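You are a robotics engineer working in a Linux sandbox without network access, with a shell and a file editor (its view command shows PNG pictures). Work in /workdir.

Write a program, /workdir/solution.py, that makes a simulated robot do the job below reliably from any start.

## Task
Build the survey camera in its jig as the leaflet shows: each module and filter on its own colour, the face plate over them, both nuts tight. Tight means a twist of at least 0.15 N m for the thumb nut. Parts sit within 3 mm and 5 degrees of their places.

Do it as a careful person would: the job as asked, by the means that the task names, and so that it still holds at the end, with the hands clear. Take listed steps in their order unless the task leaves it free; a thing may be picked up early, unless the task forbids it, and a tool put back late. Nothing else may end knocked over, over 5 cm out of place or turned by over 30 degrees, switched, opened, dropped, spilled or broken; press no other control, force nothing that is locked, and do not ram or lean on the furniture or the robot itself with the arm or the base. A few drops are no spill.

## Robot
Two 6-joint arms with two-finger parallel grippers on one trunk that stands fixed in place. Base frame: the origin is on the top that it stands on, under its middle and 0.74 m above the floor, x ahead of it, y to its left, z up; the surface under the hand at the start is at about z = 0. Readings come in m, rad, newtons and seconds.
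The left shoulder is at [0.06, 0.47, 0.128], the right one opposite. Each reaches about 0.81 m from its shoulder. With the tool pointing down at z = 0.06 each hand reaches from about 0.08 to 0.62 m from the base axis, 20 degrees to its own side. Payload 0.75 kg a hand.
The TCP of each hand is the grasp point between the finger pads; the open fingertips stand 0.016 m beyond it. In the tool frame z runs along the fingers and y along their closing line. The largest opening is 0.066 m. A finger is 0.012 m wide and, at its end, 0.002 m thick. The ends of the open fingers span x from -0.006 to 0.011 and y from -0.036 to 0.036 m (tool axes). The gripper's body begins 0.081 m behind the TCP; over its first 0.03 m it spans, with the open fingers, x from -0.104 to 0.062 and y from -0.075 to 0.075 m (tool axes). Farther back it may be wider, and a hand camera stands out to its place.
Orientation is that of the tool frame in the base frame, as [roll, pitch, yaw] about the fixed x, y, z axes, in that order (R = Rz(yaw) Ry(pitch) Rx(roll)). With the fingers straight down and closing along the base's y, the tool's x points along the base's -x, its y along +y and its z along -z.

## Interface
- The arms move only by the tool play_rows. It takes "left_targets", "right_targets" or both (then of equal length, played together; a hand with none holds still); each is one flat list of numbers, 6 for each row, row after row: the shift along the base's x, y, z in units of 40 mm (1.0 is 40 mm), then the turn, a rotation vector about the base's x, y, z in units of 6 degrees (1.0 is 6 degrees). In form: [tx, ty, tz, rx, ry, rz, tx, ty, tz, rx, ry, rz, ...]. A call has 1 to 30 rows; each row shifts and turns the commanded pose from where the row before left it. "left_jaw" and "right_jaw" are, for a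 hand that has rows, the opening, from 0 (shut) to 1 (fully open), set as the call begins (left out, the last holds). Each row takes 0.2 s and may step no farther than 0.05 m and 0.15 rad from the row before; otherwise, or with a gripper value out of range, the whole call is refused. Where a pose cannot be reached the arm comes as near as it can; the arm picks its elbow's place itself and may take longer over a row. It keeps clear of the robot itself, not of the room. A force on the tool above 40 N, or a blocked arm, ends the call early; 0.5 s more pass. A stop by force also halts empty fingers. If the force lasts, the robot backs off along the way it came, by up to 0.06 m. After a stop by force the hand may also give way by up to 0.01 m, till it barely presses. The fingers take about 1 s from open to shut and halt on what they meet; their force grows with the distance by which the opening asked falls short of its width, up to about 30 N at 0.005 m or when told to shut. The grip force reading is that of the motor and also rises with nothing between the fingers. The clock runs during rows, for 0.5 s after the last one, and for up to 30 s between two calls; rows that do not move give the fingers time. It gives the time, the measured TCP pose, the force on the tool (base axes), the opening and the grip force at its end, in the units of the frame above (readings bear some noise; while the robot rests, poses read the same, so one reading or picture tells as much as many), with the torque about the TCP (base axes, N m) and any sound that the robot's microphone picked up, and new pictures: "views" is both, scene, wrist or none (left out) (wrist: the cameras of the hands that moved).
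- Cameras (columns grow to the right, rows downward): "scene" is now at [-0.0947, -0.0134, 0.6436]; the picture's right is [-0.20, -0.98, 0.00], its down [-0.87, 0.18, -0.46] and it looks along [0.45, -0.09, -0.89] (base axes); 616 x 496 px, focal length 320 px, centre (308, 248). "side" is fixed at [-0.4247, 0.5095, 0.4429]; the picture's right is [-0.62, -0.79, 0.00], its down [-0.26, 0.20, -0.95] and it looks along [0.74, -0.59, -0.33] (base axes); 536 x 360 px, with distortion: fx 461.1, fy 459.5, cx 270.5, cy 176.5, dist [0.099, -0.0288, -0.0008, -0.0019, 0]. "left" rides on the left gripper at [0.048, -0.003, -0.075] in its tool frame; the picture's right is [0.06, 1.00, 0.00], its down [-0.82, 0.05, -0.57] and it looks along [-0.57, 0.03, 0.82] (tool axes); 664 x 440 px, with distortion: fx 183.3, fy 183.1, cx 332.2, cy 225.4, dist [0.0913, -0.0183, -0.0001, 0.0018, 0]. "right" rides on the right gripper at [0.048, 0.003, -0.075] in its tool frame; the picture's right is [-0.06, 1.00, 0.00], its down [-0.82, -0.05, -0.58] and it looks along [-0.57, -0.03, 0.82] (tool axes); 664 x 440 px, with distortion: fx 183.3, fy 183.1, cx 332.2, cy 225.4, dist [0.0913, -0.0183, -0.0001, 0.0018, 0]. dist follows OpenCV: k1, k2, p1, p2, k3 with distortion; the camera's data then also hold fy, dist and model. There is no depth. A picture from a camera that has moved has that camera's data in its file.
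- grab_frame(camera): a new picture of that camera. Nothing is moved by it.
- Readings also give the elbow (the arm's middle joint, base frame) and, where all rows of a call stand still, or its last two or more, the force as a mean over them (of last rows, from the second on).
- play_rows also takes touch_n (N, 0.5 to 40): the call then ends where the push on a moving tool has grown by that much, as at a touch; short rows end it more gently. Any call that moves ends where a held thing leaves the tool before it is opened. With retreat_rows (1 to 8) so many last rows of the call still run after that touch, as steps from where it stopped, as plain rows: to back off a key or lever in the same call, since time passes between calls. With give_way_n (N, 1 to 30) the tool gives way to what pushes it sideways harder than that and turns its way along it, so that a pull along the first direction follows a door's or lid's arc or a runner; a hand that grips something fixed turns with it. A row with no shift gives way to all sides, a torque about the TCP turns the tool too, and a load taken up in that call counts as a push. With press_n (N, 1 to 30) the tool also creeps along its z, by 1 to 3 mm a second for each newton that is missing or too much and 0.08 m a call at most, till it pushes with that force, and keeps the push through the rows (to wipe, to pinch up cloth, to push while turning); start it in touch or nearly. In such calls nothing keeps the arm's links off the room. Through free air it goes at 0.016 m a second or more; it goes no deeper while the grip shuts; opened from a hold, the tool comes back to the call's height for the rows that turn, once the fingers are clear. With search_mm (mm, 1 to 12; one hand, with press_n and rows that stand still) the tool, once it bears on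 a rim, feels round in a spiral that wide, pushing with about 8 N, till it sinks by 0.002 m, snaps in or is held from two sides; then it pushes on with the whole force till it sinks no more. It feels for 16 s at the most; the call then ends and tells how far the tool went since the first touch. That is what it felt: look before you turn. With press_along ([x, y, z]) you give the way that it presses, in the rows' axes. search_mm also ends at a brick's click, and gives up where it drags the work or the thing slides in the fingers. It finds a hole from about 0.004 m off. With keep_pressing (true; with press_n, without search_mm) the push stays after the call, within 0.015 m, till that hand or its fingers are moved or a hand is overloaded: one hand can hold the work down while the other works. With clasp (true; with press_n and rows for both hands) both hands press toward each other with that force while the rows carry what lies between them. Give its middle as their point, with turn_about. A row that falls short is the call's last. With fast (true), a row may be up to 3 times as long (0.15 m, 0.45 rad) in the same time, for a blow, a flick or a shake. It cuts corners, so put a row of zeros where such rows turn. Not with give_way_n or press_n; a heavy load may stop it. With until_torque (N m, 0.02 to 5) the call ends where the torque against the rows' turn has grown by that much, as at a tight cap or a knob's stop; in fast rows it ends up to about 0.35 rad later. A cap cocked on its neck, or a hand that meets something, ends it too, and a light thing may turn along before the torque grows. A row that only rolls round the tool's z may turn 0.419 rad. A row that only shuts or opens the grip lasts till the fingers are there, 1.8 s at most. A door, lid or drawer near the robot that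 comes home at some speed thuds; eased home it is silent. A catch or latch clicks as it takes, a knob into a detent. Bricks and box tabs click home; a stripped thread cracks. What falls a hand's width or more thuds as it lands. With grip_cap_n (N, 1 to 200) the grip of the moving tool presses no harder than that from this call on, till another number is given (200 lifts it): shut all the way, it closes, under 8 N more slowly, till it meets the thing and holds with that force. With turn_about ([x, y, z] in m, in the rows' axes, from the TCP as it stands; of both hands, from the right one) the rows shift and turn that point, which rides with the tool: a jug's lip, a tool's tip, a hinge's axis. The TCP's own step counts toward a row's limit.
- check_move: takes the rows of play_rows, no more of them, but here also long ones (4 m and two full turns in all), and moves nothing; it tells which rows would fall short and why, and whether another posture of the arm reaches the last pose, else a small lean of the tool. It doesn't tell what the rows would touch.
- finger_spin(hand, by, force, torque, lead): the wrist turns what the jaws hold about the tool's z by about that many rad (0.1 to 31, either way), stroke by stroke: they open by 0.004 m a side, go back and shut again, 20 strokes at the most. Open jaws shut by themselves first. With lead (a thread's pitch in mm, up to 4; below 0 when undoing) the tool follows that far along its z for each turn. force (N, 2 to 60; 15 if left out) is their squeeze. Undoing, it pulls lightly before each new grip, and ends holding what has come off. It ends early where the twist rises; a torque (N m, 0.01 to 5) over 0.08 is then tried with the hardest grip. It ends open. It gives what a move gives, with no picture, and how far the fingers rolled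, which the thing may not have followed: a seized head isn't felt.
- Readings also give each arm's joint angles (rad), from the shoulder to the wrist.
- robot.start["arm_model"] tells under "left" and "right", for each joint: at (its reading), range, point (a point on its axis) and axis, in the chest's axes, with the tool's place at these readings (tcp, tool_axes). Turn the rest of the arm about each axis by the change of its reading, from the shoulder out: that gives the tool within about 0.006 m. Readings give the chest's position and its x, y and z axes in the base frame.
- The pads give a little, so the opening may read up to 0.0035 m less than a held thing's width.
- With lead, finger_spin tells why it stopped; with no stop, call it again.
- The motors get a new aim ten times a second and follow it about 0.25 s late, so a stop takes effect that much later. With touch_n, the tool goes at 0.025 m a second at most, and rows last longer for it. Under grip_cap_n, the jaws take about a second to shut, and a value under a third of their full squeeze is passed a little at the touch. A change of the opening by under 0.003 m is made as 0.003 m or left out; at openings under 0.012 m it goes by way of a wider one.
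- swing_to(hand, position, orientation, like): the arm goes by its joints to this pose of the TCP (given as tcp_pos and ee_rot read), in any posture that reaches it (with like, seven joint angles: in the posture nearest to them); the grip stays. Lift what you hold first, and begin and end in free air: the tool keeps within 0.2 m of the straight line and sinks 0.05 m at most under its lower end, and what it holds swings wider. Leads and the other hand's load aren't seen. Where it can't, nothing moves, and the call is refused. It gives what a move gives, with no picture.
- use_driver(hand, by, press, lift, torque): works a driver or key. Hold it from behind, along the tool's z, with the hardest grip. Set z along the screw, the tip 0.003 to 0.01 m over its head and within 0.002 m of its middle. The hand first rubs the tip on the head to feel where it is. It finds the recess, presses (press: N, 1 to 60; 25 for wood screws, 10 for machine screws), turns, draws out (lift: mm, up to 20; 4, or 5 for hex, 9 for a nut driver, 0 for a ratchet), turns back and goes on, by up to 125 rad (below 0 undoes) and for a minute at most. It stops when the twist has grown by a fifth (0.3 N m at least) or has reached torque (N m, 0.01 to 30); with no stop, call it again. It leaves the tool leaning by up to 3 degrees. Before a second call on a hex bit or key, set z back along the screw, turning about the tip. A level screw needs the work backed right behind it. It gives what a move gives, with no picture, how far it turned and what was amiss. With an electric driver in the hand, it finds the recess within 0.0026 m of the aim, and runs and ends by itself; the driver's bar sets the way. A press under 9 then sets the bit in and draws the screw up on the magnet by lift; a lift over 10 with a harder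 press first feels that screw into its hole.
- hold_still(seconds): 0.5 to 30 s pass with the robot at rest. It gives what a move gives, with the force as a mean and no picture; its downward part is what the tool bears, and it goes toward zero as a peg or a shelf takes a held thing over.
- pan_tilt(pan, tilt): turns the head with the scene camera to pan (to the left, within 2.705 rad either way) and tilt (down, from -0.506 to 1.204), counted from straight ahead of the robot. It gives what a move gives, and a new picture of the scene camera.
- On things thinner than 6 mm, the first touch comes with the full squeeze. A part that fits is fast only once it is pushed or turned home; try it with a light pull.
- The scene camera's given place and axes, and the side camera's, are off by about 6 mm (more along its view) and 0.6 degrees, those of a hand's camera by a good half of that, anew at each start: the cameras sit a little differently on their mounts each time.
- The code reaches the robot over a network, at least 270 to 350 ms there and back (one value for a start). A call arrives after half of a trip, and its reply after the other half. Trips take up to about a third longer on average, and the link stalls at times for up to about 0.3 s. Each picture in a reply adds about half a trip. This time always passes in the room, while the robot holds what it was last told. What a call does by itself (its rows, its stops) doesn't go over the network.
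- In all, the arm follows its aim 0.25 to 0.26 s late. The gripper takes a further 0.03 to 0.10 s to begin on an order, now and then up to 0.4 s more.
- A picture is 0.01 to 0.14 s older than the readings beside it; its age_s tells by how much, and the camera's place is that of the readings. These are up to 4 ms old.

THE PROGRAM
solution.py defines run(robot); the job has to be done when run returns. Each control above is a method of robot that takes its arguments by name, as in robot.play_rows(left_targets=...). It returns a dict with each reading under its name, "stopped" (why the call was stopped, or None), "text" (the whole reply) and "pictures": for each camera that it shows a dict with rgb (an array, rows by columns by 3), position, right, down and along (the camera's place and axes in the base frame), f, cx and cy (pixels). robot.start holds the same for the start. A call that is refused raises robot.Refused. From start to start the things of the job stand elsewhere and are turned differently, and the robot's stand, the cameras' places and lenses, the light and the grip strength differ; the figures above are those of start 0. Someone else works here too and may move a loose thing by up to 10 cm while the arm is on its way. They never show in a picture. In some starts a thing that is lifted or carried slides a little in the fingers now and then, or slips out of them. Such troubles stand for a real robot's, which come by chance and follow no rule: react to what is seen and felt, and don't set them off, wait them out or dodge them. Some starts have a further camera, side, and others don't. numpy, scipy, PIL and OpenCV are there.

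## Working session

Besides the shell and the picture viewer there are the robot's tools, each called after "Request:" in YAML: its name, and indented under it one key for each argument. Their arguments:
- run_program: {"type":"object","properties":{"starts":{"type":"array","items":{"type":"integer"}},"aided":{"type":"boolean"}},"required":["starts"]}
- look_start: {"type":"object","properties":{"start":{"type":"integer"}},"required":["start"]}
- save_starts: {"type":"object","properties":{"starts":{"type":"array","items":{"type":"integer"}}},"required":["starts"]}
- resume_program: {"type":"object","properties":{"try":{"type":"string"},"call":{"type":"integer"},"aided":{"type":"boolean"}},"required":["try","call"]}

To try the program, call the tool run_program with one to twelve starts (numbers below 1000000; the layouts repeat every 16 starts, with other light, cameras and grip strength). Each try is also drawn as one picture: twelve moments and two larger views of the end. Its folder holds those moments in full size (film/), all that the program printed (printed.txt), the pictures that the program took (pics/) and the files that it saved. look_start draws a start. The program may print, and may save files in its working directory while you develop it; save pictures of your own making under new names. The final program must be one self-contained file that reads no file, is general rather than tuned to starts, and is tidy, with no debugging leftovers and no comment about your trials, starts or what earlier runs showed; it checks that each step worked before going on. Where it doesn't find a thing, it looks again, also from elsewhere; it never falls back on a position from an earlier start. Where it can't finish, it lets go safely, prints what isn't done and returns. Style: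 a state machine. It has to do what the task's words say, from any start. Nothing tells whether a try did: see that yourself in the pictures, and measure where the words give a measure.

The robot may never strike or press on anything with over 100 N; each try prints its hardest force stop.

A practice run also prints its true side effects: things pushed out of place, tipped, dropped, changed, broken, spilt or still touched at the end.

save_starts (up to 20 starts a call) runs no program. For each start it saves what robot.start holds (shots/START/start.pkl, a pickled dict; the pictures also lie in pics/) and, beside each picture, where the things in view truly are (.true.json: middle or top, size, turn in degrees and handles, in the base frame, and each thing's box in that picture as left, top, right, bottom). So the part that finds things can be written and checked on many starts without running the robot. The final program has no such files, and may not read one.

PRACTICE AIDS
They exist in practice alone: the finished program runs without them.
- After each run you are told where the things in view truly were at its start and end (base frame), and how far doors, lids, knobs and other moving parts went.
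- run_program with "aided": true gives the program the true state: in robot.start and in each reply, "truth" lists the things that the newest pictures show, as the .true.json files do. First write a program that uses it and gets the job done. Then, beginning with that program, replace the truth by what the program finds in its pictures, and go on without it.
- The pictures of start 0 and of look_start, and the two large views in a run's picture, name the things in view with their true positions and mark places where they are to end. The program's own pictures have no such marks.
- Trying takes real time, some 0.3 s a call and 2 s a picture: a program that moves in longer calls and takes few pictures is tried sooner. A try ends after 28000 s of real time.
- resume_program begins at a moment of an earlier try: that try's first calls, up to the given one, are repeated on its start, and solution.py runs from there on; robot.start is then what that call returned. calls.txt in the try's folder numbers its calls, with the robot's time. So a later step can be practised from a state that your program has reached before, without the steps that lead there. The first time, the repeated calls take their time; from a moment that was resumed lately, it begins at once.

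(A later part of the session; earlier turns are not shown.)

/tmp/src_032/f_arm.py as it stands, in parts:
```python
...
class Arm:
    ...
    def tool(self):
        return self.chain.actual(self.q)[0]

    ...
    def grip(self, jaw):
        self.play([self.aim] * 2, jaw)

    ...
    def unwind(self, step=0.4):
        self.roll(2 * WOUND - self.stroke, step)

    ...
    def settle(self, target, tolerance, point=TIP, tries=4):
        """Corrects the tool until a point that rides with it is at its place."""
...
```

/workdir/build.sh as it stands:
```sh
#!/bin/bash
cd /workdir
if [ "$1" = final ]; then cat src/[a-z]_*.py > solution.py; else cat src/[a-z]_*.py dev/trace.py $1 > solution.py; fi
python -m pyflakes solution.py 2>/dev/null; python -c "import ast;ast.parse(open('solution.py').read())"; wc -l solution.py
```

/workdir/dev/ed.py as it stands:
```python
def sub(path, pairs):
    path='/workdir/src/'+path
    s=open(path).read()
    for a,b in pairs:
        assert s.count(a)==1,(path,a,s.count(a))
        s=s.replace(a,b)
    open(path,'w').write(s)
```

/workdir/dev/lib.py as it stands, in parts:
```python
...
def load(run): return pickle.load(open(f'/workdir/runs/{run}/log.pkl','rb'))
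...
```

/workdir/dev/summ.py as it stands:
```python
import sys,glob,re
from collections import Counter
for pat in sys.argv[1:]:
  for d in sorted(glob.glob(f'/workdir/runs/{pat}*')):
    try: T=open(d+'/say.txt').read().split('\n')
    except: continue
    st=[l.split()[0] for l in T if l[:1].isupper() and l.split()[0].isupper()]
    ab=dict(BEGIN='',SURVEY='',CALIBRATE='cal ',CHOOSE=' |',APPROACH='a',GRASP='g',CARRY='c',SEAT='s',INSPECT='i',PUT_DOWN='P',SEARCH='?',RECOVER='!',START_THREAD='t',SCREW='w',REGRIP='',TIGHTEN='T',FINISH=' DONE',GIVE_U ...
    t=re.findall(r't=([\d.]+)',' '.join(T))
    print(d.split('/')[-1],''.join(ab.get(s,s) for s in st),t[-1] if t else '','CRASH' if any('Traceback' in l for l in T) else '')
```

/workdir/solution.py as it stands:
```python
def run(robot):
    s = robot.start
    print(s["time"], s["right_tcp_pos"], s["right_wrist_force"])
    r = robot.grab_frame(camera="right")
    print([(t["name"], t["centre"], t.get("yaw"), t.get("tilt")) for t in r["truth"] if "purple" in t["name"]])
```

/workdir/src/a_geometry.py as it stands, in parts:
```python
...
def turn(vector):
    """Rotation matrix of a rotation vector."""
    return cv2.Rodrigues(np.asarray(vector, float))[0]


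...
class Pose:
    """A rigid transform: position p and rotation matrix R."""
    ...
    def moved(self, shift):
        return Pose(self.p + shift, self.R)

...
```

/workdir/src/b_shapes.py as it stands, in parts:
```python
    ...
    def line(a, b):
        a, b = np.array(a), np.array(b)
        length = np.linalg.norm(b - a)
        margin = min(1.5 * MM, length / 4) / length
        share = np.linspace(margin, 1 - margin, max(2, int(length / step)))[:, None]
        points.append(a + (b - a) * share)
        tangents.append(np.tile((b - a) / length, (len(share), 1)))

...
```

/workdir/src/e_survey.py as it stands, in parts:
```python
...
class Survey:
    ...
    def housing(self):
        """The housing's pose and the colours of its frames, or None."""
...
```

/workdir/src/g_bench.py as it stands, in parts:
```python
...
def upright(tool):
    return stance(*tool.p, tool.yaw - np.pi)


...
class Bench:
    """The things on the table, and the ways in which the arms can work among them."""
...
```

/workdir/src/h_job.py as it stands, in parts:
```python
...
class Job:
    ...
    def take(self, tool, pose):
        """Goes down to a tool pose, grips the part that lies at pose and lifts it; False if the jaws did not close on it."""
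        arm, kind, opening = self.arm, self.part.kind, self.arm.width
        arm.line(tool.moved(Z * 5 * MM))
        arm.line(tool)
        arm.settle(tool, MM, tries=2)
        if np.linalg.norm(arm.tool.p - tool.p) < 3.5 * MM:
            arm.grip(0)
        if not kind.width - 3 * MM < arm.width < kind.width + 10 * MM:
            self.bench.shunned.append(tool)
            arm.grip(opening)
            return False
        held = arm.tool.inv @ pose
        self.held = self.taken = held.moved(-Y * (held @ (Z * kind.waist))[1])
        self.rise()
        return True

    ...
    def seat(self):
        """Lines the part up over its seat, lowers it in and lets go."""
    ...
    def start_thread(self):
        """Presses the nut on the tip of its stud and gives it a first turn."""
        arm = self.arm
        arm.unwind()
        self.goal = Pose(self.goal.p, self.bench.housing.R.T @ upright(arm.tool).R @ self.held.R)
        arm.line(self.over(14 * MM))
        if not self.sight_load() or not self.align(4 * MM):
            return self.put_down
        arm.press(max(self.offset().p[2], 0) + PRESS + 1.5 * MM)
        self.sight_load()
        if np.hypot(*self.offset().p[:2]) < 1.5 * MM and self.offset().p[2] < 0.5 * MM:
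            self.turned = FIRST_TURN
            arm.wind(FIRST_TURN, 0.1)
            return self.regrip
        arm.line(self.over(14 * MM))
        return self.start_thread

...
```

Request:
resume_program:
  try: "038_start105"
  call: 190
  aided: true

```text
start 105: the program ran to its end; ended at 437 s after 1 calls; force stops 0; side effects: survey filter purple is still touched; picture: runs/039_start105/film.png
truly, at the start (base frame, m): blue camera module middle [0.4, 0.108, 0.02], turned 99.0 degrees; blue lens filter middle [0.164, 0.084, 0.009], turned 86.0 degrees; green camera module middle [0.334, 0.272, 0.02], turned -77.0 degrees; green lens filter middle [0.264, -0.184, 0.009], turned 44.0 degrees; red camera module middle [0.319, 0.181, 0.02], turned -162.0 degrees; red lens filter middle [0.213, -0.101, 0.009], turned -151.0 degrees; purple camera module middle [0.415, 0.302, 0.02], turned 29.0 degrees; purple lens filter middle [0.273, -0.106, 0.009], turned 5.0 degrees; face plate middle [0.276, -0.393, 0.013], turned 170.0 degrees; thumb nut middle [0.196, 0.167, 0.011], turned -120.0 degrees; thumb nut middle [0.396, 0.179, 0.011], turned 171.0 degrees; camera housing middle [0.288, 0.02, 0.032], turned -90.0 degrees; leaflet middle [0.635, -0.096, 0.133], turned -103.0 degrees
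truly, at the end (base frame, m): blue camera module middle [0.314, 0.044, 0.036], turned -90.0 degrees; blue lens filter middle [0.314, 0.044, 0.052], turned 146.0 degrees; green camera module middle [0.313, -0.005, 0.036], turned -90.0 degrees; green lens filter middle [0.313, -0.005, 0.052], turned -136.0 degrees; red camera module middle [0.264, 0.045, 0.036], turned 90.0 degrees; red lens filter middle [0.264, 0.046, 0.052], turned -60.0 degrees; purple camera module middle [0.264, -0.005, 0.036], turned -90.0 degrees; purple lens filter middle [0.249, -0.117, 0.009], turned -2.0 degrees; face plate middle [0.276, -0.393, 0.013], turned 170.0 degrees; thumb nut middle [0.196, 0.167, 0.011], turned -120.0 degrees; thumb nut middle [0.396, 0.179, 0.011], turned 171.0 degrees; camera housing middle [0.288, 0.02, 0.032], turned -90.0 degrees; leaflet middle [0.635, -0.096, 0.133], turned -103.0 degrees; torch middle [0.663, 0.54, 0.022], turned -94.0 degrees
435.9 [0.278, -0.1124, 0.0317] [-1.6, -3.6, 9.9]
[('purple camera module', [0.264, -0.005, 0.036], -90.0, 0), ('purple lens filter', [0.248, -0.117, 0.009], -2.0, 0)]
```

```bash
cd /workdir && python - <<'EOF'
import pickle,glob,numpy as np,collections
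Z=collections.defaultdict(list)
for d in sorted(glob.glob('runs/038_*')+glob.glob('runs/037_*')):
    L=pickle.load(open(d+'/log.pkl','rb'))
    for e in L:
        if e['tag']=='look' and e['state']=='grasp':
            p,R=e['tool']; tilt=np.degrees(np.arccos(-R[2,2]))
            if tilt<4: Z[' '.join(e['part'].split()[1:])].append(p[2]*1000)
for k,v in Z.items():
    v=np.array(v); print(k,len(v),np.round(np.median(v),1),np.round(np.percentile(v-np.median(v),[0,5,95,100]),1))
EOF
awk '/^START_THREAD/{p=1} p' runs/038_start108/say.txt | grep -v "fit sight_work" | cut -c1-200 | grep -A200 -m1 START_THREAD | grep -n "START_THREAD\|offset\|look#\|REGRIP\|SCREW\|CHOOSE\|inspect\|sight_nut" | head -120
```

```text
camera module 63 67.0 [-4.  -2.4  2.   3.8]
lens filter 53 63.4 [-4.1 -2.5  2.   2.6]
face plate 17 63.2 [-1.4 -1.2  1.4  1.9]
thumb nut 47 60.7 [-5.6 -2.5  2.8  4.4]
1:START_THREAD gold thumb nut right c267 t=622.5 cpu=54 
3:   look#82 c270 t=629.0 w=22.6 tool [295.8 -45.7  86.2] truth [([348, 446, 11], 167.0, 0), ([287, -47, 79], 161.0, 0)]
5:   look#83 c272 t=632.6 w=22.6 tool [298.9 -45.3  77.6] truth [([348, 446, 11], 167.0, 0), ([290, -47, 71], 161.0, 1)]
7:     offset [-0.1 -0.8  3.7] lean 0.1 held [ 0.3 -0.1 19.1]
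8:   look#84 c274 t=636.8 w=22.6 tool [298.1 -45.8  72.1] truth [([348, 446, 11], 167.0, 0), ([289, -48, 65], 161.0, 0)]
10:     offset [-0.8  0.4 -1.5] lean 0.6 held [ 0.3  0.1 18.6]
12:REGRIP gold thumb nut right c275 t=643.7 cpu=56 
15:   look#85 c278 t=648.1 w=40.6 tool [299.1 -45.9  71.5] truth [([348, 446, 11], 167.0, 0), ([289, -48, 65], 69.0, 0)]
16:     fit sight_nut nut:gol 0.97 39 d [-0.  -0.3  0.2  0.3 -0.6  0. ] at [298.5 -45.3  54. ] lean 0.4
18:SCREW gold thumb nut right c283 t=658.2 cpu=56 
20:REGRIP gold thumb nut right c284 t=662.8 cpu=56 
23:   look#86 c287 t=669.5 w=40.5 tool [297.1 -45.9  73.3] truth [([348, 446, 11], 167.0, 0), ([288, -48, 64], 103.0, 0)]
24:     fit sight_nut nut:gol 0.97 38 d [-0.2 -0.3  0.1  1.  -0.2 -0. ] at [297.9 -45.3  53.2] lean 0.4
26:SCREW gold thumb nut right c289 t=673.6 cpu=57 
28:REGRIP gold thumb nut right c290 t=678.3 cpu=57 
31:   look#87 c293 t=684.8 w=40.8 tool [298.  -45.3  74.1] truth [([348, 446, 11], 167.0, 0), ([288, -48, 63], 137.0, 0)]
32:     fit sight_nut nut:gol 0.95 38 d [ 0.1 -0.1  0.6  0.6 -0.1 -0. ] at [298.2 -45.1  53. ] lean 0.3
34:SCREW gold thumb nut right c294 t=687.0 cpu=57 
36:REGRIP gold thumb nut right c295 t=691.4 cpu=57 
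39:   look#88 c298 t=697.8 w=40.8 tool [297.9 -44.6  75.2] truth [([348, 446, 11], 167.0, 0), ([288, -48, 62], 171.0, 0)]
40:     fit sight_nut nut:gol 0.95 38 d [ 0.1 -0.2  0.4  0.7 -0.6  0. ] at [298.2 -45.5  51.9] lean 0.2
42:SCREW gold thumb nut right c302 t=705.8 cpu=58 
44:REGRIP gold thumb nut right c303 t=710.4 cpu=58 
47:   look#89 c306 t=717.2 w=40.8 tool [298.4 -45.3  73.7] truth [([348, 446, 11], 167.0, 0), ([288, -48, 62], -155.0, 0)]
48:     fit sight_nut nut:gol 1.00 40 d [ 0.  -0.3  0.3  1.1 -0.2 -0. ] at [298.3 -46.1  51. ] lean 0.3
50:SCREW gold thumb nut right c307 t=719.3 cpu=58 
52:REGRIP gold thumb nut right c308 t=726.0 cpu=58 
55:   look#90 c311 t=732.4 w=41.3 tool [298.2 -44.8  74. ] truth [([348, 446, 11], 167.0, 0), ([288, -49, 61], -120.0, 0)]
56:     fit sight_nut nut:gol 0.95 38 d [ 0.5 -0.2  0.8  0.5 -0.9  0. ] at [298.2 -45.9  50.7] lean 0.4
58:SCREW gold thumb nut right c313 t=736.6 cpu=59 
63:REGRIP gold thumb nut right c317 t=746.1 cpu=59 
66:   look#91 c320 t=752.7 w=41.3 tool [297.9 -44.4  70.5] truth [([348, 446, 11], 167.0, 0), ([288, -48, 60], -86.0, 0)]
67:     fit sight_nut nut:gol 0.95 38 d [ 0.5 -0.1  0.7  0.6 -0.5  0. ] at [298.  -45.8  50. ] lean 0.4
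69:SCREW gold thumb nut right c322 t=756.9 cpu=59 
80:REGRIP gold thumb nut right c331 t=772.8 cpu=59 
83:   look#92 c334 t=777.7 w=41.3 tool [298.1 -45.7  71.3] truth [([348, 446, 11], 167.0, 0), ([288, -47, 60], 136.0, 0)]
84:     fit sight_nut nut:gol 0.97 39 d [ 0.3 -0.3  0.5  1.  -0.4 -0. ] at [298.3 -44.8  49.3] lean 0.2
85:CHOOSE gold thumb nut right c335 t=780.4 cpu=60 
87:   look#93 c339 t=794.0 w=40.6 tool [365.2 446.5 108.6] truth [([348, 446, 11], 167.0, 0), ([288, -47, 60], 136.0, 0)]
91:   look#94 c342 t=799.8 w=40.6 tool [367.2 447.1  61.8] truth [([348, 446, 11], 167.0, 0), ([288, -47, 60], 136.0, 0)]
96:   look#95 c349 t=813.2 w=22.2 tool [365.2 448.  107.9] truth [([348, 447, 101], 167.0, 0), ([288, -47, 60], 136.0, 0)]
98:START_THREAD gold thumb nut left c350 t=817.8 cpu=61 
100:   look#96 c353 t=822.1 w=22.2 tool [302.4  89.2  86. ] truth [([291, 88, 80], -95.0, 0), ([288, -47, 60], 136.0, 0)]
105:   look#97 c357 t=829.6 w=22.2 tool [299.9  92.2  74.9] truth [([289, 91, 68], -95.0, 2), ([288, -47, 60], 136.0, 0)]
107:     offset [ 0.8 -0.3  4. ] lean 0.2 held [ 1.  -0.2 16.3]
108:   look#98 c359 t=833.8 w=22.2 tool [299.9  91.8  72.6] truth [([289, 91, 66], -95.0, 3), ([288, -47, 60], 136.0, 0)]
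110:     offset [ 0.2 -0.1  2.1] lean 0.4 held [ 1.2 -0.1 15.9]
111:START_THREAD gold thumb nut left c360 t=836.4 cpu=62 
113:   look#99 c363 t=840.4 w=22.2 tool [299.7  92.2  84.3] truth [([288, 91, 78], -95.0, 0), ([288, -47, 60], 136.0, 0)]
115:   look#100 c367 t=847.8 w=22.2 tool [300.   92.7  73.8] truth [([289, 91, 67], -95.0, 0), ([288, -47, 60], 136.0, 0)]
117:     offset [-0.  -0.7  3.4] lean 0.2 held [ 1.4 -0.3 15.8]
118:   look#101 c369 t=852.0 w=22.2 tool [300.   92.5  72.4] truth [([289, 91, 66], -95.0, 0), ([288, -48, 60], 136.0, 0)]
120:     offset [ 0.2 -0.5  2. ] lean 0.2 held [ 1.3 -0.2 15.8]
121:START_THREAD gold thumb nut left c370 t=854.5 cpu=64 
123:   look#102 c373 t=858.6 w=22.2 tool [299.1  93.   85.6] truth [([288, 92, 79], -95.0, 0), ([288, -48, 60], 136.0, 0)]
125:   look#103 c377 t=865.9 w=22.2 tool [299.9  92.1  73.3] truth [([289, 91, 67], -94.0, 0), ([288, -48, 60], 136.0, 0)]
127:     offset [ 0.  -0.4  2.8] lean 0.1 held [ 1.1 -0.1 16. ]
128:   look#104 c379 t=870.1 w=22.2 tool [300.3  92.5  72.5] truth [([289, 91, 66], -94.0, 0), ([288, -48, 60], 136.0, 0)]
130:     offset [ 0.3 -0.6  2. ] lean 0.3 held [ 1.1 -0.2 16. ]
131:START_THREAD gold thumb nut left c380 t=872.6 cpu=65 
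133:   look#105 c383 t=876.6 w=22.2 tool [299.9  93.3  85.2] truth [([289, 92, 79], -94.0, 0), ([288, -48, 60], 136.0, 0)]
135:   look#106 c385 t=880.1 w=22.2 tool [300.1  92.6  75. ] truth [([289, 91, 69], -94.0, 0), ([288, -48, 60], 136.0, 0)]
140:     offset [ 1.  -0.6  3.9] lean 1.4 held [ 0.4 -0.3 16.5]
141:   look#107 c389 t=887.7 w=22.2 tool [299.5  92.8  74.9] truth [([288, 91, 68], -94.0, 1), ([288, -48, 60], 136.0, 0)]
143:     offset [0.9 0.1 4. ] lean 0.1 held [ 0.6 -0.4 16.4]
144:   look#108 c391 t=891.9 w=22.2 tool [299.2  92.6  72.3] truth [([288, 91, 66], -94.0, 1), ([288, -48, 60], 136.0, 0)]
146:     offset [1.1 0.3 1. ] lean 0.4 held [ 0.3 -0.3 16.8]
147:START_THREAD gold thumb nut left c392 t=894.4 cpu=67 
149:   look#109 c395 t=898.5 w=22.2 tool [300.1  92.5  85.7] truth [([289, 91, 79], -94.0, 0), ([288, -48, 60], 136.0, 0)]
151:   look#110 c397 t=902.1 w=22.2 tool [299.9  91.8  74.5] truth [([289, 90, 68], -94.0, 0), ([288, -48, 60], 136.0, 0)]
153:     offset [ 0.3 -0.4  3.5] lean 0.2 held [ 0.4 -0.4 16.6]
154:   look#111 c399 t=906.3 w=22.1 tool [299.6  90.8  71.4] truth [([288, 89, 65], -95.0, 0), ([288, -47, 60], 136.0, 0)]
156:     offset [-1.2 -0.  -0.6] lean 0.4 held [ 0.8 -0.4 17.1]
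158:REGRIP gold thumb nut left c400 t=911.4 cpu=69 
161:   look#112 c403 t=915.7 w=41.1 tool [300.   91.1  70.6] truth [([288, 89, 65], 174.0, 0), ([288, -47, 60], 136.0, 0)]
162:     fit sight_nut nut:gol 0.92 36 d [ 0.4 -1.5  1.3 -0.7  1.3 -0. ] at [300.4  89.6  54.7] lean 1.5
164:SCREW gold thumb nut left c408 t=926.1 cpu=69 
166:REGRIP gold thumb nut left c409 t=931.5 cpu=69 
169:   look#113 c412 t=938.0 w=41.3 tool [300.2  88.5  76.4] truth [([287, 88, 64], -152.0, 0), ([288, -48, 60], 136.0, 0)]
170:     fit sight_nut nut:gol 0.95 37 d [ 0.4 -1.7  1.  -1.9  0.3 -0. ] at [299.2  89.4  53.9] lean 1.5
172:SCREW gold thumb nut left c414 t=942.3 cpu=70 
174:REGRIP gold thumb nut left c415 t=948.5 cpu=70 
177:   look#114 c418 t=955.0 w=41.3 tool [299.1  89.7  74.9] truth [([287, 88, 63], -118.0, 0), ([287, -48, 60], 136.0, 0)]
178:     fit sight_nut nut:gol 0.90 35 d [ 0.5 -2.   1.5 -1.5  0.7 -0. ] at [299.2  89.   53.7] lean 1.5
180:SCREW gold thumb nut left c419 t=957.3 cpu=70 
182:REGRIP gold thumb nut left c420 t=961.6 cpu=70 
185:   look#115 c423 t=968.1 w=41.4 tool [298.7  89.3  75.4] truth [([287, 88, 62], -87.0, 0), ([287, -48, 60], 136.0, 0)]
186:     fit sight_nut nut:gol 0.95 37 d [ 0.4 -1.7  1.3 -0.5  0.4 -0. ] at [299.2  89.3  52.5] lean 1.5
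188:SCREW gold thumb nut left c424 t=970.6 cpu=71 
190:REGRIP gold thumb nut left c425 t=974.9 cpu=71 
193:   look#116 c428 t=981.3 w=41.4 tool [299.2  89.8  75.6] truth [([287, 89, 62], -56.0, 0), ([287, -47, 60], 136.0, 0)]
194:     fit sight_nut nut:gol 0.95 37 d [ 0.4 -1.8  1.6 -1.5  0.4 -0. ] at [299.1  89.3  52.2] lean 1.5
196:SCREW gold thumb nut left c430 t=985.4 cpu=72 
198:REGRIP gold thumb nut left c431 t=992.5 cpu=72 
201:   look#117 c434 t=998.9 w=40.7 tool [298.3  89.7  73.3] truth [([287, 89, 61], -22.0, 0), ([287, -47, 60], 136.0, 0)]
```

```bash
cd /workdir && cp -r src dev/src_038_backup && python - <<'EOF'
import sys; sys.path.insert(0,'dev')
from ed import sub
sub('src/h_job.py',[
("""        arm.line(tool.moved(Z * 5 * MM))
        arm.line(tool)
        arm.settle(tool, MM, tries=2)
        if np.linalg.norm(arm.tool.p - tool.p) < 3.5 * MM:
            arm.grip(0)
""","""        for height in (5 * MM, 0):
            arm.line(tool.moved(Z * height))
            if arm.tool.p[2] > tool.p[2] + height + 4 * MM:      # a finger has come down on something
                break
        else:
            arm.settle(tool, MM, tries=2)
            if np.linalg.norm(arm.tool.p - tool.p) < 3.5 * MM:
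                arm.grip(0)
"""),
('''        """Presses the nut on the tip of its stud and gives it a first turn."""
        arm = self.arm
        arm.unwind()
        self.goal = Pose(self.goal.p, self.bench.housing.R.T @ upright(arm.tool).R @ self.held.R)
''','''        """Presses the nut on the tip of its stud and gives it a first turn; further attempts feel round that place."""
        arm, bench, failed = self.arm, self.bench, self.visits[self.start_thread] - 1
        arm.unwind()
        aside = turn(Z * failed * 135 * DEG) @ X * (1.3 * MM if failed else 0)
        stud = bench.seat(self.part, bench.housing @ self.goal.p)
        self.goal = Pose(stud.p + aside, bench.housing.R.T @ upright(arm.tool).R @ self.held.R)
'''),
])
EOF
./build.sh
```

```text
1995 solution.py
Traceback (most recent call last):
  File "<stdin>", line 3, in <module>
  File "/workdir/dev/ed.py", line 3, in sub
    s=open(path).read()
      ~~~~^^^^^^
FileNotFoundError: [Errno 2] No such file or directory: '/workdir/src/src/h_job.py'
```

Request:
run_program:
  starts: [105,108,111,112]
  aided: true

```text
start 105: the program ran to its end; ended at 982 s after 426 calls; force stops 0; side effects: none; picture: runs/040_start105/film.png
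truly, at the start (base frame, m): blue camera module middle [0.4, 0.108, 0.02], turned 99.0 degrees; blue lens filter middle [0.164, 0.084, 0.009], turned 86.0 degrees; green camera module middle [0.334, 0.272, 0.02], turned -77.0 degrees; green lens filter middle [0.264, -0.184, 0.009], turned 44.0 degrees; red camera module middle [0.319, 0.181, 0.02], turned -162.0 degrees; red lens filter middle [0.213, -0.101, 0.009], turned -151.0 degrees; purple camera module middle [0.415, 0.302, 0.02], turned 29.0 degrees; purple lens filter middle [0.273, -0.106, 0.009], turned 5.0 degrees; face plate middle [0.276, -0.393, 0.013], turned 170.0 degrees; thumb nut middle [0.196, 0.167, 0.011], turned -120.0 degrees; thumb nut middle [0.396, 0.179, 0.011], turned 171.0 degrees; camera housing middle [0.288, 0.02, 0.032], turned -90.0 degrees; leaflet middle [0.635, -0.096, 0.133], turned -103.0 degrees
truly, at the end (base frame, m): blue camera module middle [0.313, 0.044, 0.036], turned -90.0 degrees; blue lens filter middle [0.313, 0.045, 0.052], turned 146.0 degrees; green camera module middle [0.313, -0.005, 0.036], turned 0.0 degrees; green lens filter middle [0.313, -0.005, 0.052], turned -135.0 degrees; red camera module middle [0.263, 0.045, 0.036], turned 89.0 degrees; red lens filter middle [0.264, 0.045, 0.052], turned -71.0 degrees; purple camera module middle [0.263, -0.004, 0.036], turned -91.0 degrees; purple lens filter middle [0.263, -0.004, 0.052], turned 5.0 degrees; face plate middle [0.288, 0.021, 0.058], turned -91.0 degrees; thumb nut middle [0.287, -0.048, 0.06], turned 30.0 degrees; thumb nut middle [0.289, 0.088, 0.06], turned -85.0 degrees; torch middle [0.663, 0.54, 0.022], turned -94.0 degrees; tablet computer middle [0.663, -0.5, 0.004], turned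 -86.0 degrees
The survey camera is built and both nuts are tight.
visits to trouble states: {'search': 1, 'put_down': 1}

start 108: the program ran to its end; ended at 986 s after 455 calls; force stops 0; side effects: none; picture: runs/040_start108/film.png
truly, at the start (base frame, m): blue camera module middle [0.126, 0.145, 0.02], turned 153.0 degrees; blue lens filter middle [0.375, -0.151, 0.009], turned -45.0 degrees; green camera module middle [0.196, 0.208, 0.02], turned 45.0 degrees; green lens filter middle [0.214, -0.19, 0.009], turned -114.0 degrees; red camera module middle [0.272, 0.34, 0.02], turned 47.0 degrees; red lens filter middle [0.301, 0.168, 0.009], turned 36.0 degrees; purple camera module middle [0.026, 0.214, 0.02], turned -50.0 degrees; purple lens filter middle [0.316, -0.109, 0.009], turned 9.0 degrees; face plate middle [0.315, -0.357, 0.013], turned -120.0 degrees; thumb nut middle [0.348, 0.446, 0.011], turned 167.0 degrees; thumb nut middle [0.408, 0.368, 0.011], turned 86.0 degrees; tablet computer middle [0.663, -0.5, 0.004], turned -86.0 degrees
truly, at the end (base frame, m): blue camera module middle [0.314, 0.045, 0.036], turned 179.0 degrees; blue lens filter middle [0.314, 0.045, 0.052], turned 45.0 degrees; green camera module middle [0.313, -0.005, 0.036], turned 90.0 degrees; green lens filter middle [0.313, -0.005, 0.052], turned 36.0 degrees; red camera module middle [0.263, 0.045, 0.036], turned 179.0 degrees; red lens filter middle [0.263, 0.046, 0.052], turned 106.0 degrees; purple camera module middle [0.263, -0.004, 0.036], turned -1.0 degrees; purple lens filter middle [0.263, -0.004, 0.052], turned 129.0 degrees; face plate middle [0.288, 0.021, 0.058], turned -91.0 degrees; thumb nut middle [0.289, 0.088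, 0.06], turned -121.0 degrees; thumb nut middle [0.287, -0.048, 0.06], turned 136.0 degrees; torch middle [0.663, 0.54, 0.022], turned -94.0 degrees; tablet computer middle [0.663, -0.5, 0.004], turned -86.0 degrees
The survey camera is built and both nuts are tight.
visits to trouble states: {'put_down': 1}

start 111: the program ran to its end; ended at 932 s after 423 calls; force stops 0; side effects: none; picture: runs/040_start111/film.png
truly, at the start (base frame, m): blue camera module middle [0.47, 0.179, 0.02], turned 166.0 degrees; blue lens filter middle [0.082, -0.147, 0.009], turned 8.0 degrees; green camera module middle [0.417, 0.013, 0.02], turned -176.0 degrees; green lens filter middle [0.398, 0.101, 0.009], turned -167.0 degrees; red camera module middle [0.443, 0.378, 0.02], turned 86.0 degrees; red lens filter middle [0.297, 0.197, 0.009], turned -175.0 degrees; purple camera module middle [0.307, 0.288, 0.02], turned -161.0 degrees; purple lens filter middle [0.205, -0.011, 0.009], turned 86.0 degrees; face plate middle [0.296, -0.344, 0.013], turned 176.0 degrees; thumb nut middle [0.24, 0.3, 0.011], turned -39.0 degrees; thumb nut middle [0.113, 0.065, 0.011], turned -5.0 degrees; camera housing middle [0.288, 0.02, 0.032], turned -90.0 degrees; leaflet middle [0.634, 0.097, 0.133], turned -99.0 degrees; torch middle [0.663, 0.54, 0.022], turned -94.0 degrees
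truly, at the end (base frame, m): blue camera module middle [0.313, 0.046, 0.036], turned -90.0 degrees; blue lens filter middle [0.313, 0.045, 0.052], turned 37.0 degrees; green camera module middle [0.312, -0.005, 0.036], turned 179.0 degrees; green lens filter middle [0.312, -0.004, 0.052], turned -79.0 degrees; red camera module middle [0.263, 0.046, 0.036], turned 180.0 degrees; red lens filter middle [0.263, 0.046, 0.052], turned 95.0 degrees; purple camera module middle [0.263, -0.004, 0.036], turned 179.0 degrees; purple lens filter middle [0.263, -0.004, 0.052], turned 114.0 degrees; face plate middle [0.288, 0.021, 0.058], turned -91.0 degrees; thumb nut middle [0.288, 0.088, 0.06], turned 70.0 degrees; thumb nut middle [0.287, -0.048, 0.06], turned 74.0 degrees; torch middle [0.663, 0.54, 0.022], turned -94.0 degrees; tablet computer middle [0.663, -0.5, 0.004], turned -86.0 degrees
The survey camera is built and both nuts are tight.
visits to trouble states: {}

start 112: the program ran to its end; ended at 1015 s after 459 calls; force stops 0; side effects: none; picture: runs/040_start112/film.png
truly, at the start (base frame, m): blue camera module middle [0.323, 0.182, 0.02], turned -180.0 degrees; blue lens filter middle [0.164, -0.367, 0.009], turned 87.0 degrees; green camera module middle [0.38, 0.078, 0.02], turned 115.0 degrees; green lens filter middle [0.39, -0.016, 0.009], turned 14.0 degrees; red camera module middle [0.4, 0.196, 0.02], turned -83.0 degrees; red lens filter middle [0.222, -0.235, 0.009], turned -7.0 degrees; purple camera module middle [0.301, 0.337, 0.02], turned 11.0 degrees; purple lens filter middle [0.394, -0.323, 0.009], turned 44.0 degrees; face plate middle [0.329, -0.47, 0.013], turned 75.0 degrees; thumb nut middle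 [0.134, 0.025, 0.011], turned -76.0 degrees; thumb nut middle [0.236, 0.261, 0.011], turned -54.0 degrees; camera housing middle [0.288, -0.08, 0.032], turned -90.0 degrees; leaflet middle [0.567, -0.019, 0.133], turned -88.0 degrees
truly, at the end (base frame, m): blue camera module middle [0.314, -0.055, 0.036], turned -91.0 degrees; blue lens filter middle [0.313, -0.055, 0.052], turned 57.0 degrees; green camera module middle [0.313, -0.106, 0.036], turned -1.0 degrees; green lens filter middle [0.313, -0.105, 0.052], turned 163.0 degrees; red camera module middle [0.264, -0.055, 0.036], turned 180.0 degrees; red lens filter middle [0.264, -0.055, 0.052], turned 172.0 degrees; purple camera module middle [0.262, -0.105, 0.036], turned 179.0 degrees; purple lens filter middle [0.263, -0.105, 0.052], turned 14.0 degrees; face plate middle [0.288, -0.08, 0.058], turned 89.0 degrees; thumb nut middle [0.287, -0.148, 0.06], turned 30.0 degrees; thumb nut middle [0.289, -0.012, 0.06], turned 93.0 degrees; torch middle [0.663, 0.44, 0.022], turned -94.0 degrees; camera housing middle [0.288, -0.08, 0.032], turned -91.0 degrees
The survey camera is built and both nuts are tight.
visits to trouble states: {'put_down': 1, 'recover': 1, 'search': 1}
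```

```bash
cd /workdir && python - <<'EOF'
import sys; sys.path.insert(0,'dev')
from ed import sub
sub('h_job.py',[
("""        arm.line(tool.moved(Z * 5 * MM))
        arm.line(tool)
        arm.settle(tool, MM, tries=2)
        if np.linalg.norm(arm.tool.p - tool.p) < 3.5 * MM:
            arm.grip(0)
""","""        for height in (5 * MM, 0):
            arm.line(tool.moved(Z * height))
            if arm.tool.p[2] > tool.p[2] + height + 4 * MM:      # a finger has come down on something
                break
        else:
            arm.settle(tool, MM, tries=2)
            if np.linalg.norm(arm.tool.p - tool.p) < 3.5 * MM:
                arm.grip(0)
"""),
('''        """Presses the nut on the tip of its stud and gives it a first turn."""
        arm = self.arm
        arm.unwind()
        self.goal = Pose(self.goal.p, self.bench.housing.R.T @ upright(arm.tool).R @ self.held.R)
''','''        """Presses the nut on the tip of its stud and gives it a first turn; further attempts feel round that place."""
        arm, bench, failed = self.arm, self.bench, self.visits[self.start_thread] - 1
        arm.unwind()
        aside = turn(Z * failed * 135 * DEG) @ X * (1.3 * MM if failed else 0)
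        stud = bench.seat(self.part, bench.housing @ self.goal.p)
        self.goal = Pose(stud.p + aside, bench.housing.R.T @ upright(arm.tool).R @ self.held.R)
'''),
])
EOF
diff -r src dev/src_038_backup; python dev/summ.py 040; python dev/nuts.py 040; grep -n -B14 -A8 "^RECOVER" runs/040_start112/say.txt | cut -c1-260
```

```text
diff -r src/h_job.py dev/src_038_backup/h_job.py
101,108c101,105
<         for height in (5 * MM, 0):
<             arm.line(tool.moved(Z * height))
<             if arm.tool.p[2] > tool.p[2] + height + 4 * MM:      # a finger has come down on something
<                 break
<         else:
<             arm.settle(tool, MM, tries=2)
<             if np.linalg.norm(arm.tool.p - tool.p) < 3.5 * MM:
<                 arm.grip(0)
---
>         arm.line(tool.moved(Z * 5 * MM))
>         arm.line(tool)
>         arm.settle(tool, MM, tries=2)
>         if np.linalg.norm(arm.tool.p - tool.p) < 3.5 * MM:
>             arm.grip(0)
467,468c464,465
<         """Presses the nut on the tip of its stud and gives it a first turn; further attempts feel round that place."""
<         arm, bench, failed = self.arm, self.bench, self.visits[self.start_thread] - 1
---
>         """Presses the nut on the tip of its stud and gives it a first turn."""
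>         arm = self.arm
470,472c467
<         aside = turn(Z * failed * 135 * DEG) @ X * (1.3 * MM if failed else 0)
<         stud = bench.seat(self.part, bench.housing @ self.goal.p)
<         self.goal = Pose(stud.p + aside, bench.housing.R.T @ upright(arm.tool).R @ self.held.R)
---
>         self.goal = Pose(self.goal.p, self.bench.housing.R.T @ upright(arm.tool).R @ self.held.R)
040_start105 cal  |agcsi |aga?eagcsi |agcsi |agcsi |agcsi |agcsi |agcsi |agcsi |agcsi |agcPagctwwwwwwwT |agctwwwwwwwT | DONE 976.8 
040_start108 cal  |agcsi |agcsi |agcsi |agcsi |agcsi |agcsi |agcsi |agcsi |agcsi |agcPagctwwwwwwwT |agctwwwwwwwTTT | DONE 980.3 
040_start111 cal  |agcsi |agcsi |agcsi |agcsi |agcsi |agcsi |agcsi |agcsi |agcsi |agcttwwwwwwwT |agctwwwwwwwTwT | DONE 926.3 
040_start112 cal  |agcPag!?eagcsi |agcsi |agcsi |agcsi |agcsi |agcsi |agcsi |agcsi |agcsi |agctwwwwwwwTTT |agctwwwwwwwT | DONE 1009.6 
040_start105 past [-108, 27] turned 38.4 pulls [0.29] | past [-112, 24] turned 38.4 pulls [0.3]
040_start108 past [-108, 27] turned 38.2 pulls [0.29] | past [-113, 14, 19, 27] turned 38.6 pulls [0.19, 0.23, 0.26]
040_start111 past [-114, 23] turned 38.3 pulls [0.29] | past [-111, 26] turned 38.3 pulls [0.29]
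040_start112 past [-110, 13, 18, 23] turned 38.5 pulls [0.2, 0.21, 0.3] | past [-109, 23] turned 38.3 pulls [0.29]
55-     fit sight_held module:pur 0.81 130 d [ 0.1 -0.4  0.4  2.1 -3.9  0.9] at [239.3 345.4  17.9] lean 0.7
56-   grip t=116.1 w=46.6 g=0.0 tz=0.05 q5=2.402 lag5=-8  
57-APPROACH purple camera module left c45 t=118.7 cpu=8 
58-   look#14 c47 t=121.9 w=46.6 tool [239.9 343.9 107.1] truth [([246, 346, 20], -1.0, 0)]
59-     slide module:pur 0.73 [0. 0. 0. 0.]
60-     fit sight_loose module:pur 0.94 148 d [ 0.3  0.6  0.2 -1.1 -3.6  2.5] at [240.3 345.6   0.2] lean 0.2
61-     slide nut:gol -inf [0. 0. 0. 0.]
62-     fit sight_loose nut:gol 0.00 0 d [0. 0. 0. 0. 0. 0.] at [238.8 263.2   0. ] lean 0.0
63-GRASP purple camera module left c47 t=121.9 cpu=9 
64-   look#15 c50 t=127.8 w=46.6 tool [240.5 343.6  67.4] truth [([246, 346, 20], -1.0, 0)]
65-     slide module:pur 0.78 [0. 0. 0. 0.]
66-     fit sight_loose module:pur 0.92 158 d [-0.1 -0.  -0.2  4.3 -1.4 -1.9] at [240.2 345.6  -0. ] lean 0.3
67-   grip t=133.7 w=28.6 g=32.8 tz=-0.05 q5=2.599 lag5=-4  
68-   follow t=135.9 w=0.0 g=24.6 tz=-0.02 q5=2.517 lag5=-6 stopped in row 5 (left hand): the held thing left the tool; the commanded pose is now the measured one 
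69:RECOVER purple camera module left c54 t=135.9 cpu=9 stopped in row 5 (left hand): the held thing left the tool; the commanded pose is now the measured one
70-SEARCH purple camera module left c56 t=138.8 cpu=9 
71-EXAMINE purple camera module left c58 t=144.1 cpu=9 
72-   look#16 c60 t=151.4 w=66.1 tool [236.6 301.6 108. ] truth [([243, 350, 20], -2.0, 0)]
73-   look#17 c62 t=158.6 w=66.1 tool [201.7 378.1 111.1] truth [([243, 350, 20], -2.0, 0)]
74-   look#18 c64 t=165.7 w=66.1 tool [284.1 377.9 105.1] truth [([243, 350, 20], -2.0, 0)]
75-     locate [243.  351.1  14. ] [236.8 348.1   9.7] 0.92
76-     hunt (array([237.8, 349.9,  20.1]), 'lean', 3, 'clear', np.float64(0.9), array([ 799., 1015.]))
77-APPROACH purple camera module left c64 t=165.7 cpu=16 
```

```bash
cd /workdir && cat dev/x_nuts_only.py; echo ------; cat dev/x_drop2.py
```

```text
_choose = Job.choose
def choose(self):
    loose = self.bench.loose
    self.bench.loose = lambda kind=None: [p for p in loose(kind) if p.kind in (PLATE, NUT)]
    try: return _choose(self)
    finally: del self.bench.loose
Job.choose = choose
------

import random
_carry, DROPPED = Job.carry, []
def carry(self):
    arm, bench, part = self.arm, self.bench, self.part
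    if part in DROPPED or random.random() > CHANCE.get(part.kind.name, 1): return _carry(self)
    DROPPED.append(part)
    best = bench.best_stance(arm, part, bench.housing @ bench.seat(part), self.held.inv, True)
    path = best.tool and bench.route(arm, raised(best.tool), np.zeros((0, 3))) or [arm.q]
    k = min(len(path) - 1, int(random.random() * len(path)))
    if k: arm.follow(path[:k])
    say('  DROP at', k, 'of', len(path), r1(arm.tool.p))
    arm.follow(path[k:k + 1], arm.width + 4 * MM)
    arm.grip(0)
    raise Halted('dropped')
carry.__name__ = 'carry'
Job.carry = carry
CHANCE = {"camera module": 0.4, "lens filter": 0.3, "thumb nut": 0.5}
```

```bash
cd /workdir && cp dev/x_nuts_only.py dev/x_stud_err.py && cat >> dev/x_stud_err.py <<'EOF'

import random
_seat, _WRONG = Bench.seat, {}
def _wrong_seat(self, part, near=-Y):
    s = _seat(self, part, near)
    if part.kind is NUT:
        a = _WRONG.setdefault(np.sign(s.p[1]), random.random() * 2 * np.pi)
        s = s.moved(2.2 * MM * np.array([np.cos(a), np.sin(a), 0]))
    return s
Bench.seat = _wrong_seat
EOF
./build.sh dev/x_stud_err.py
```

```text
2018 solution.py
```

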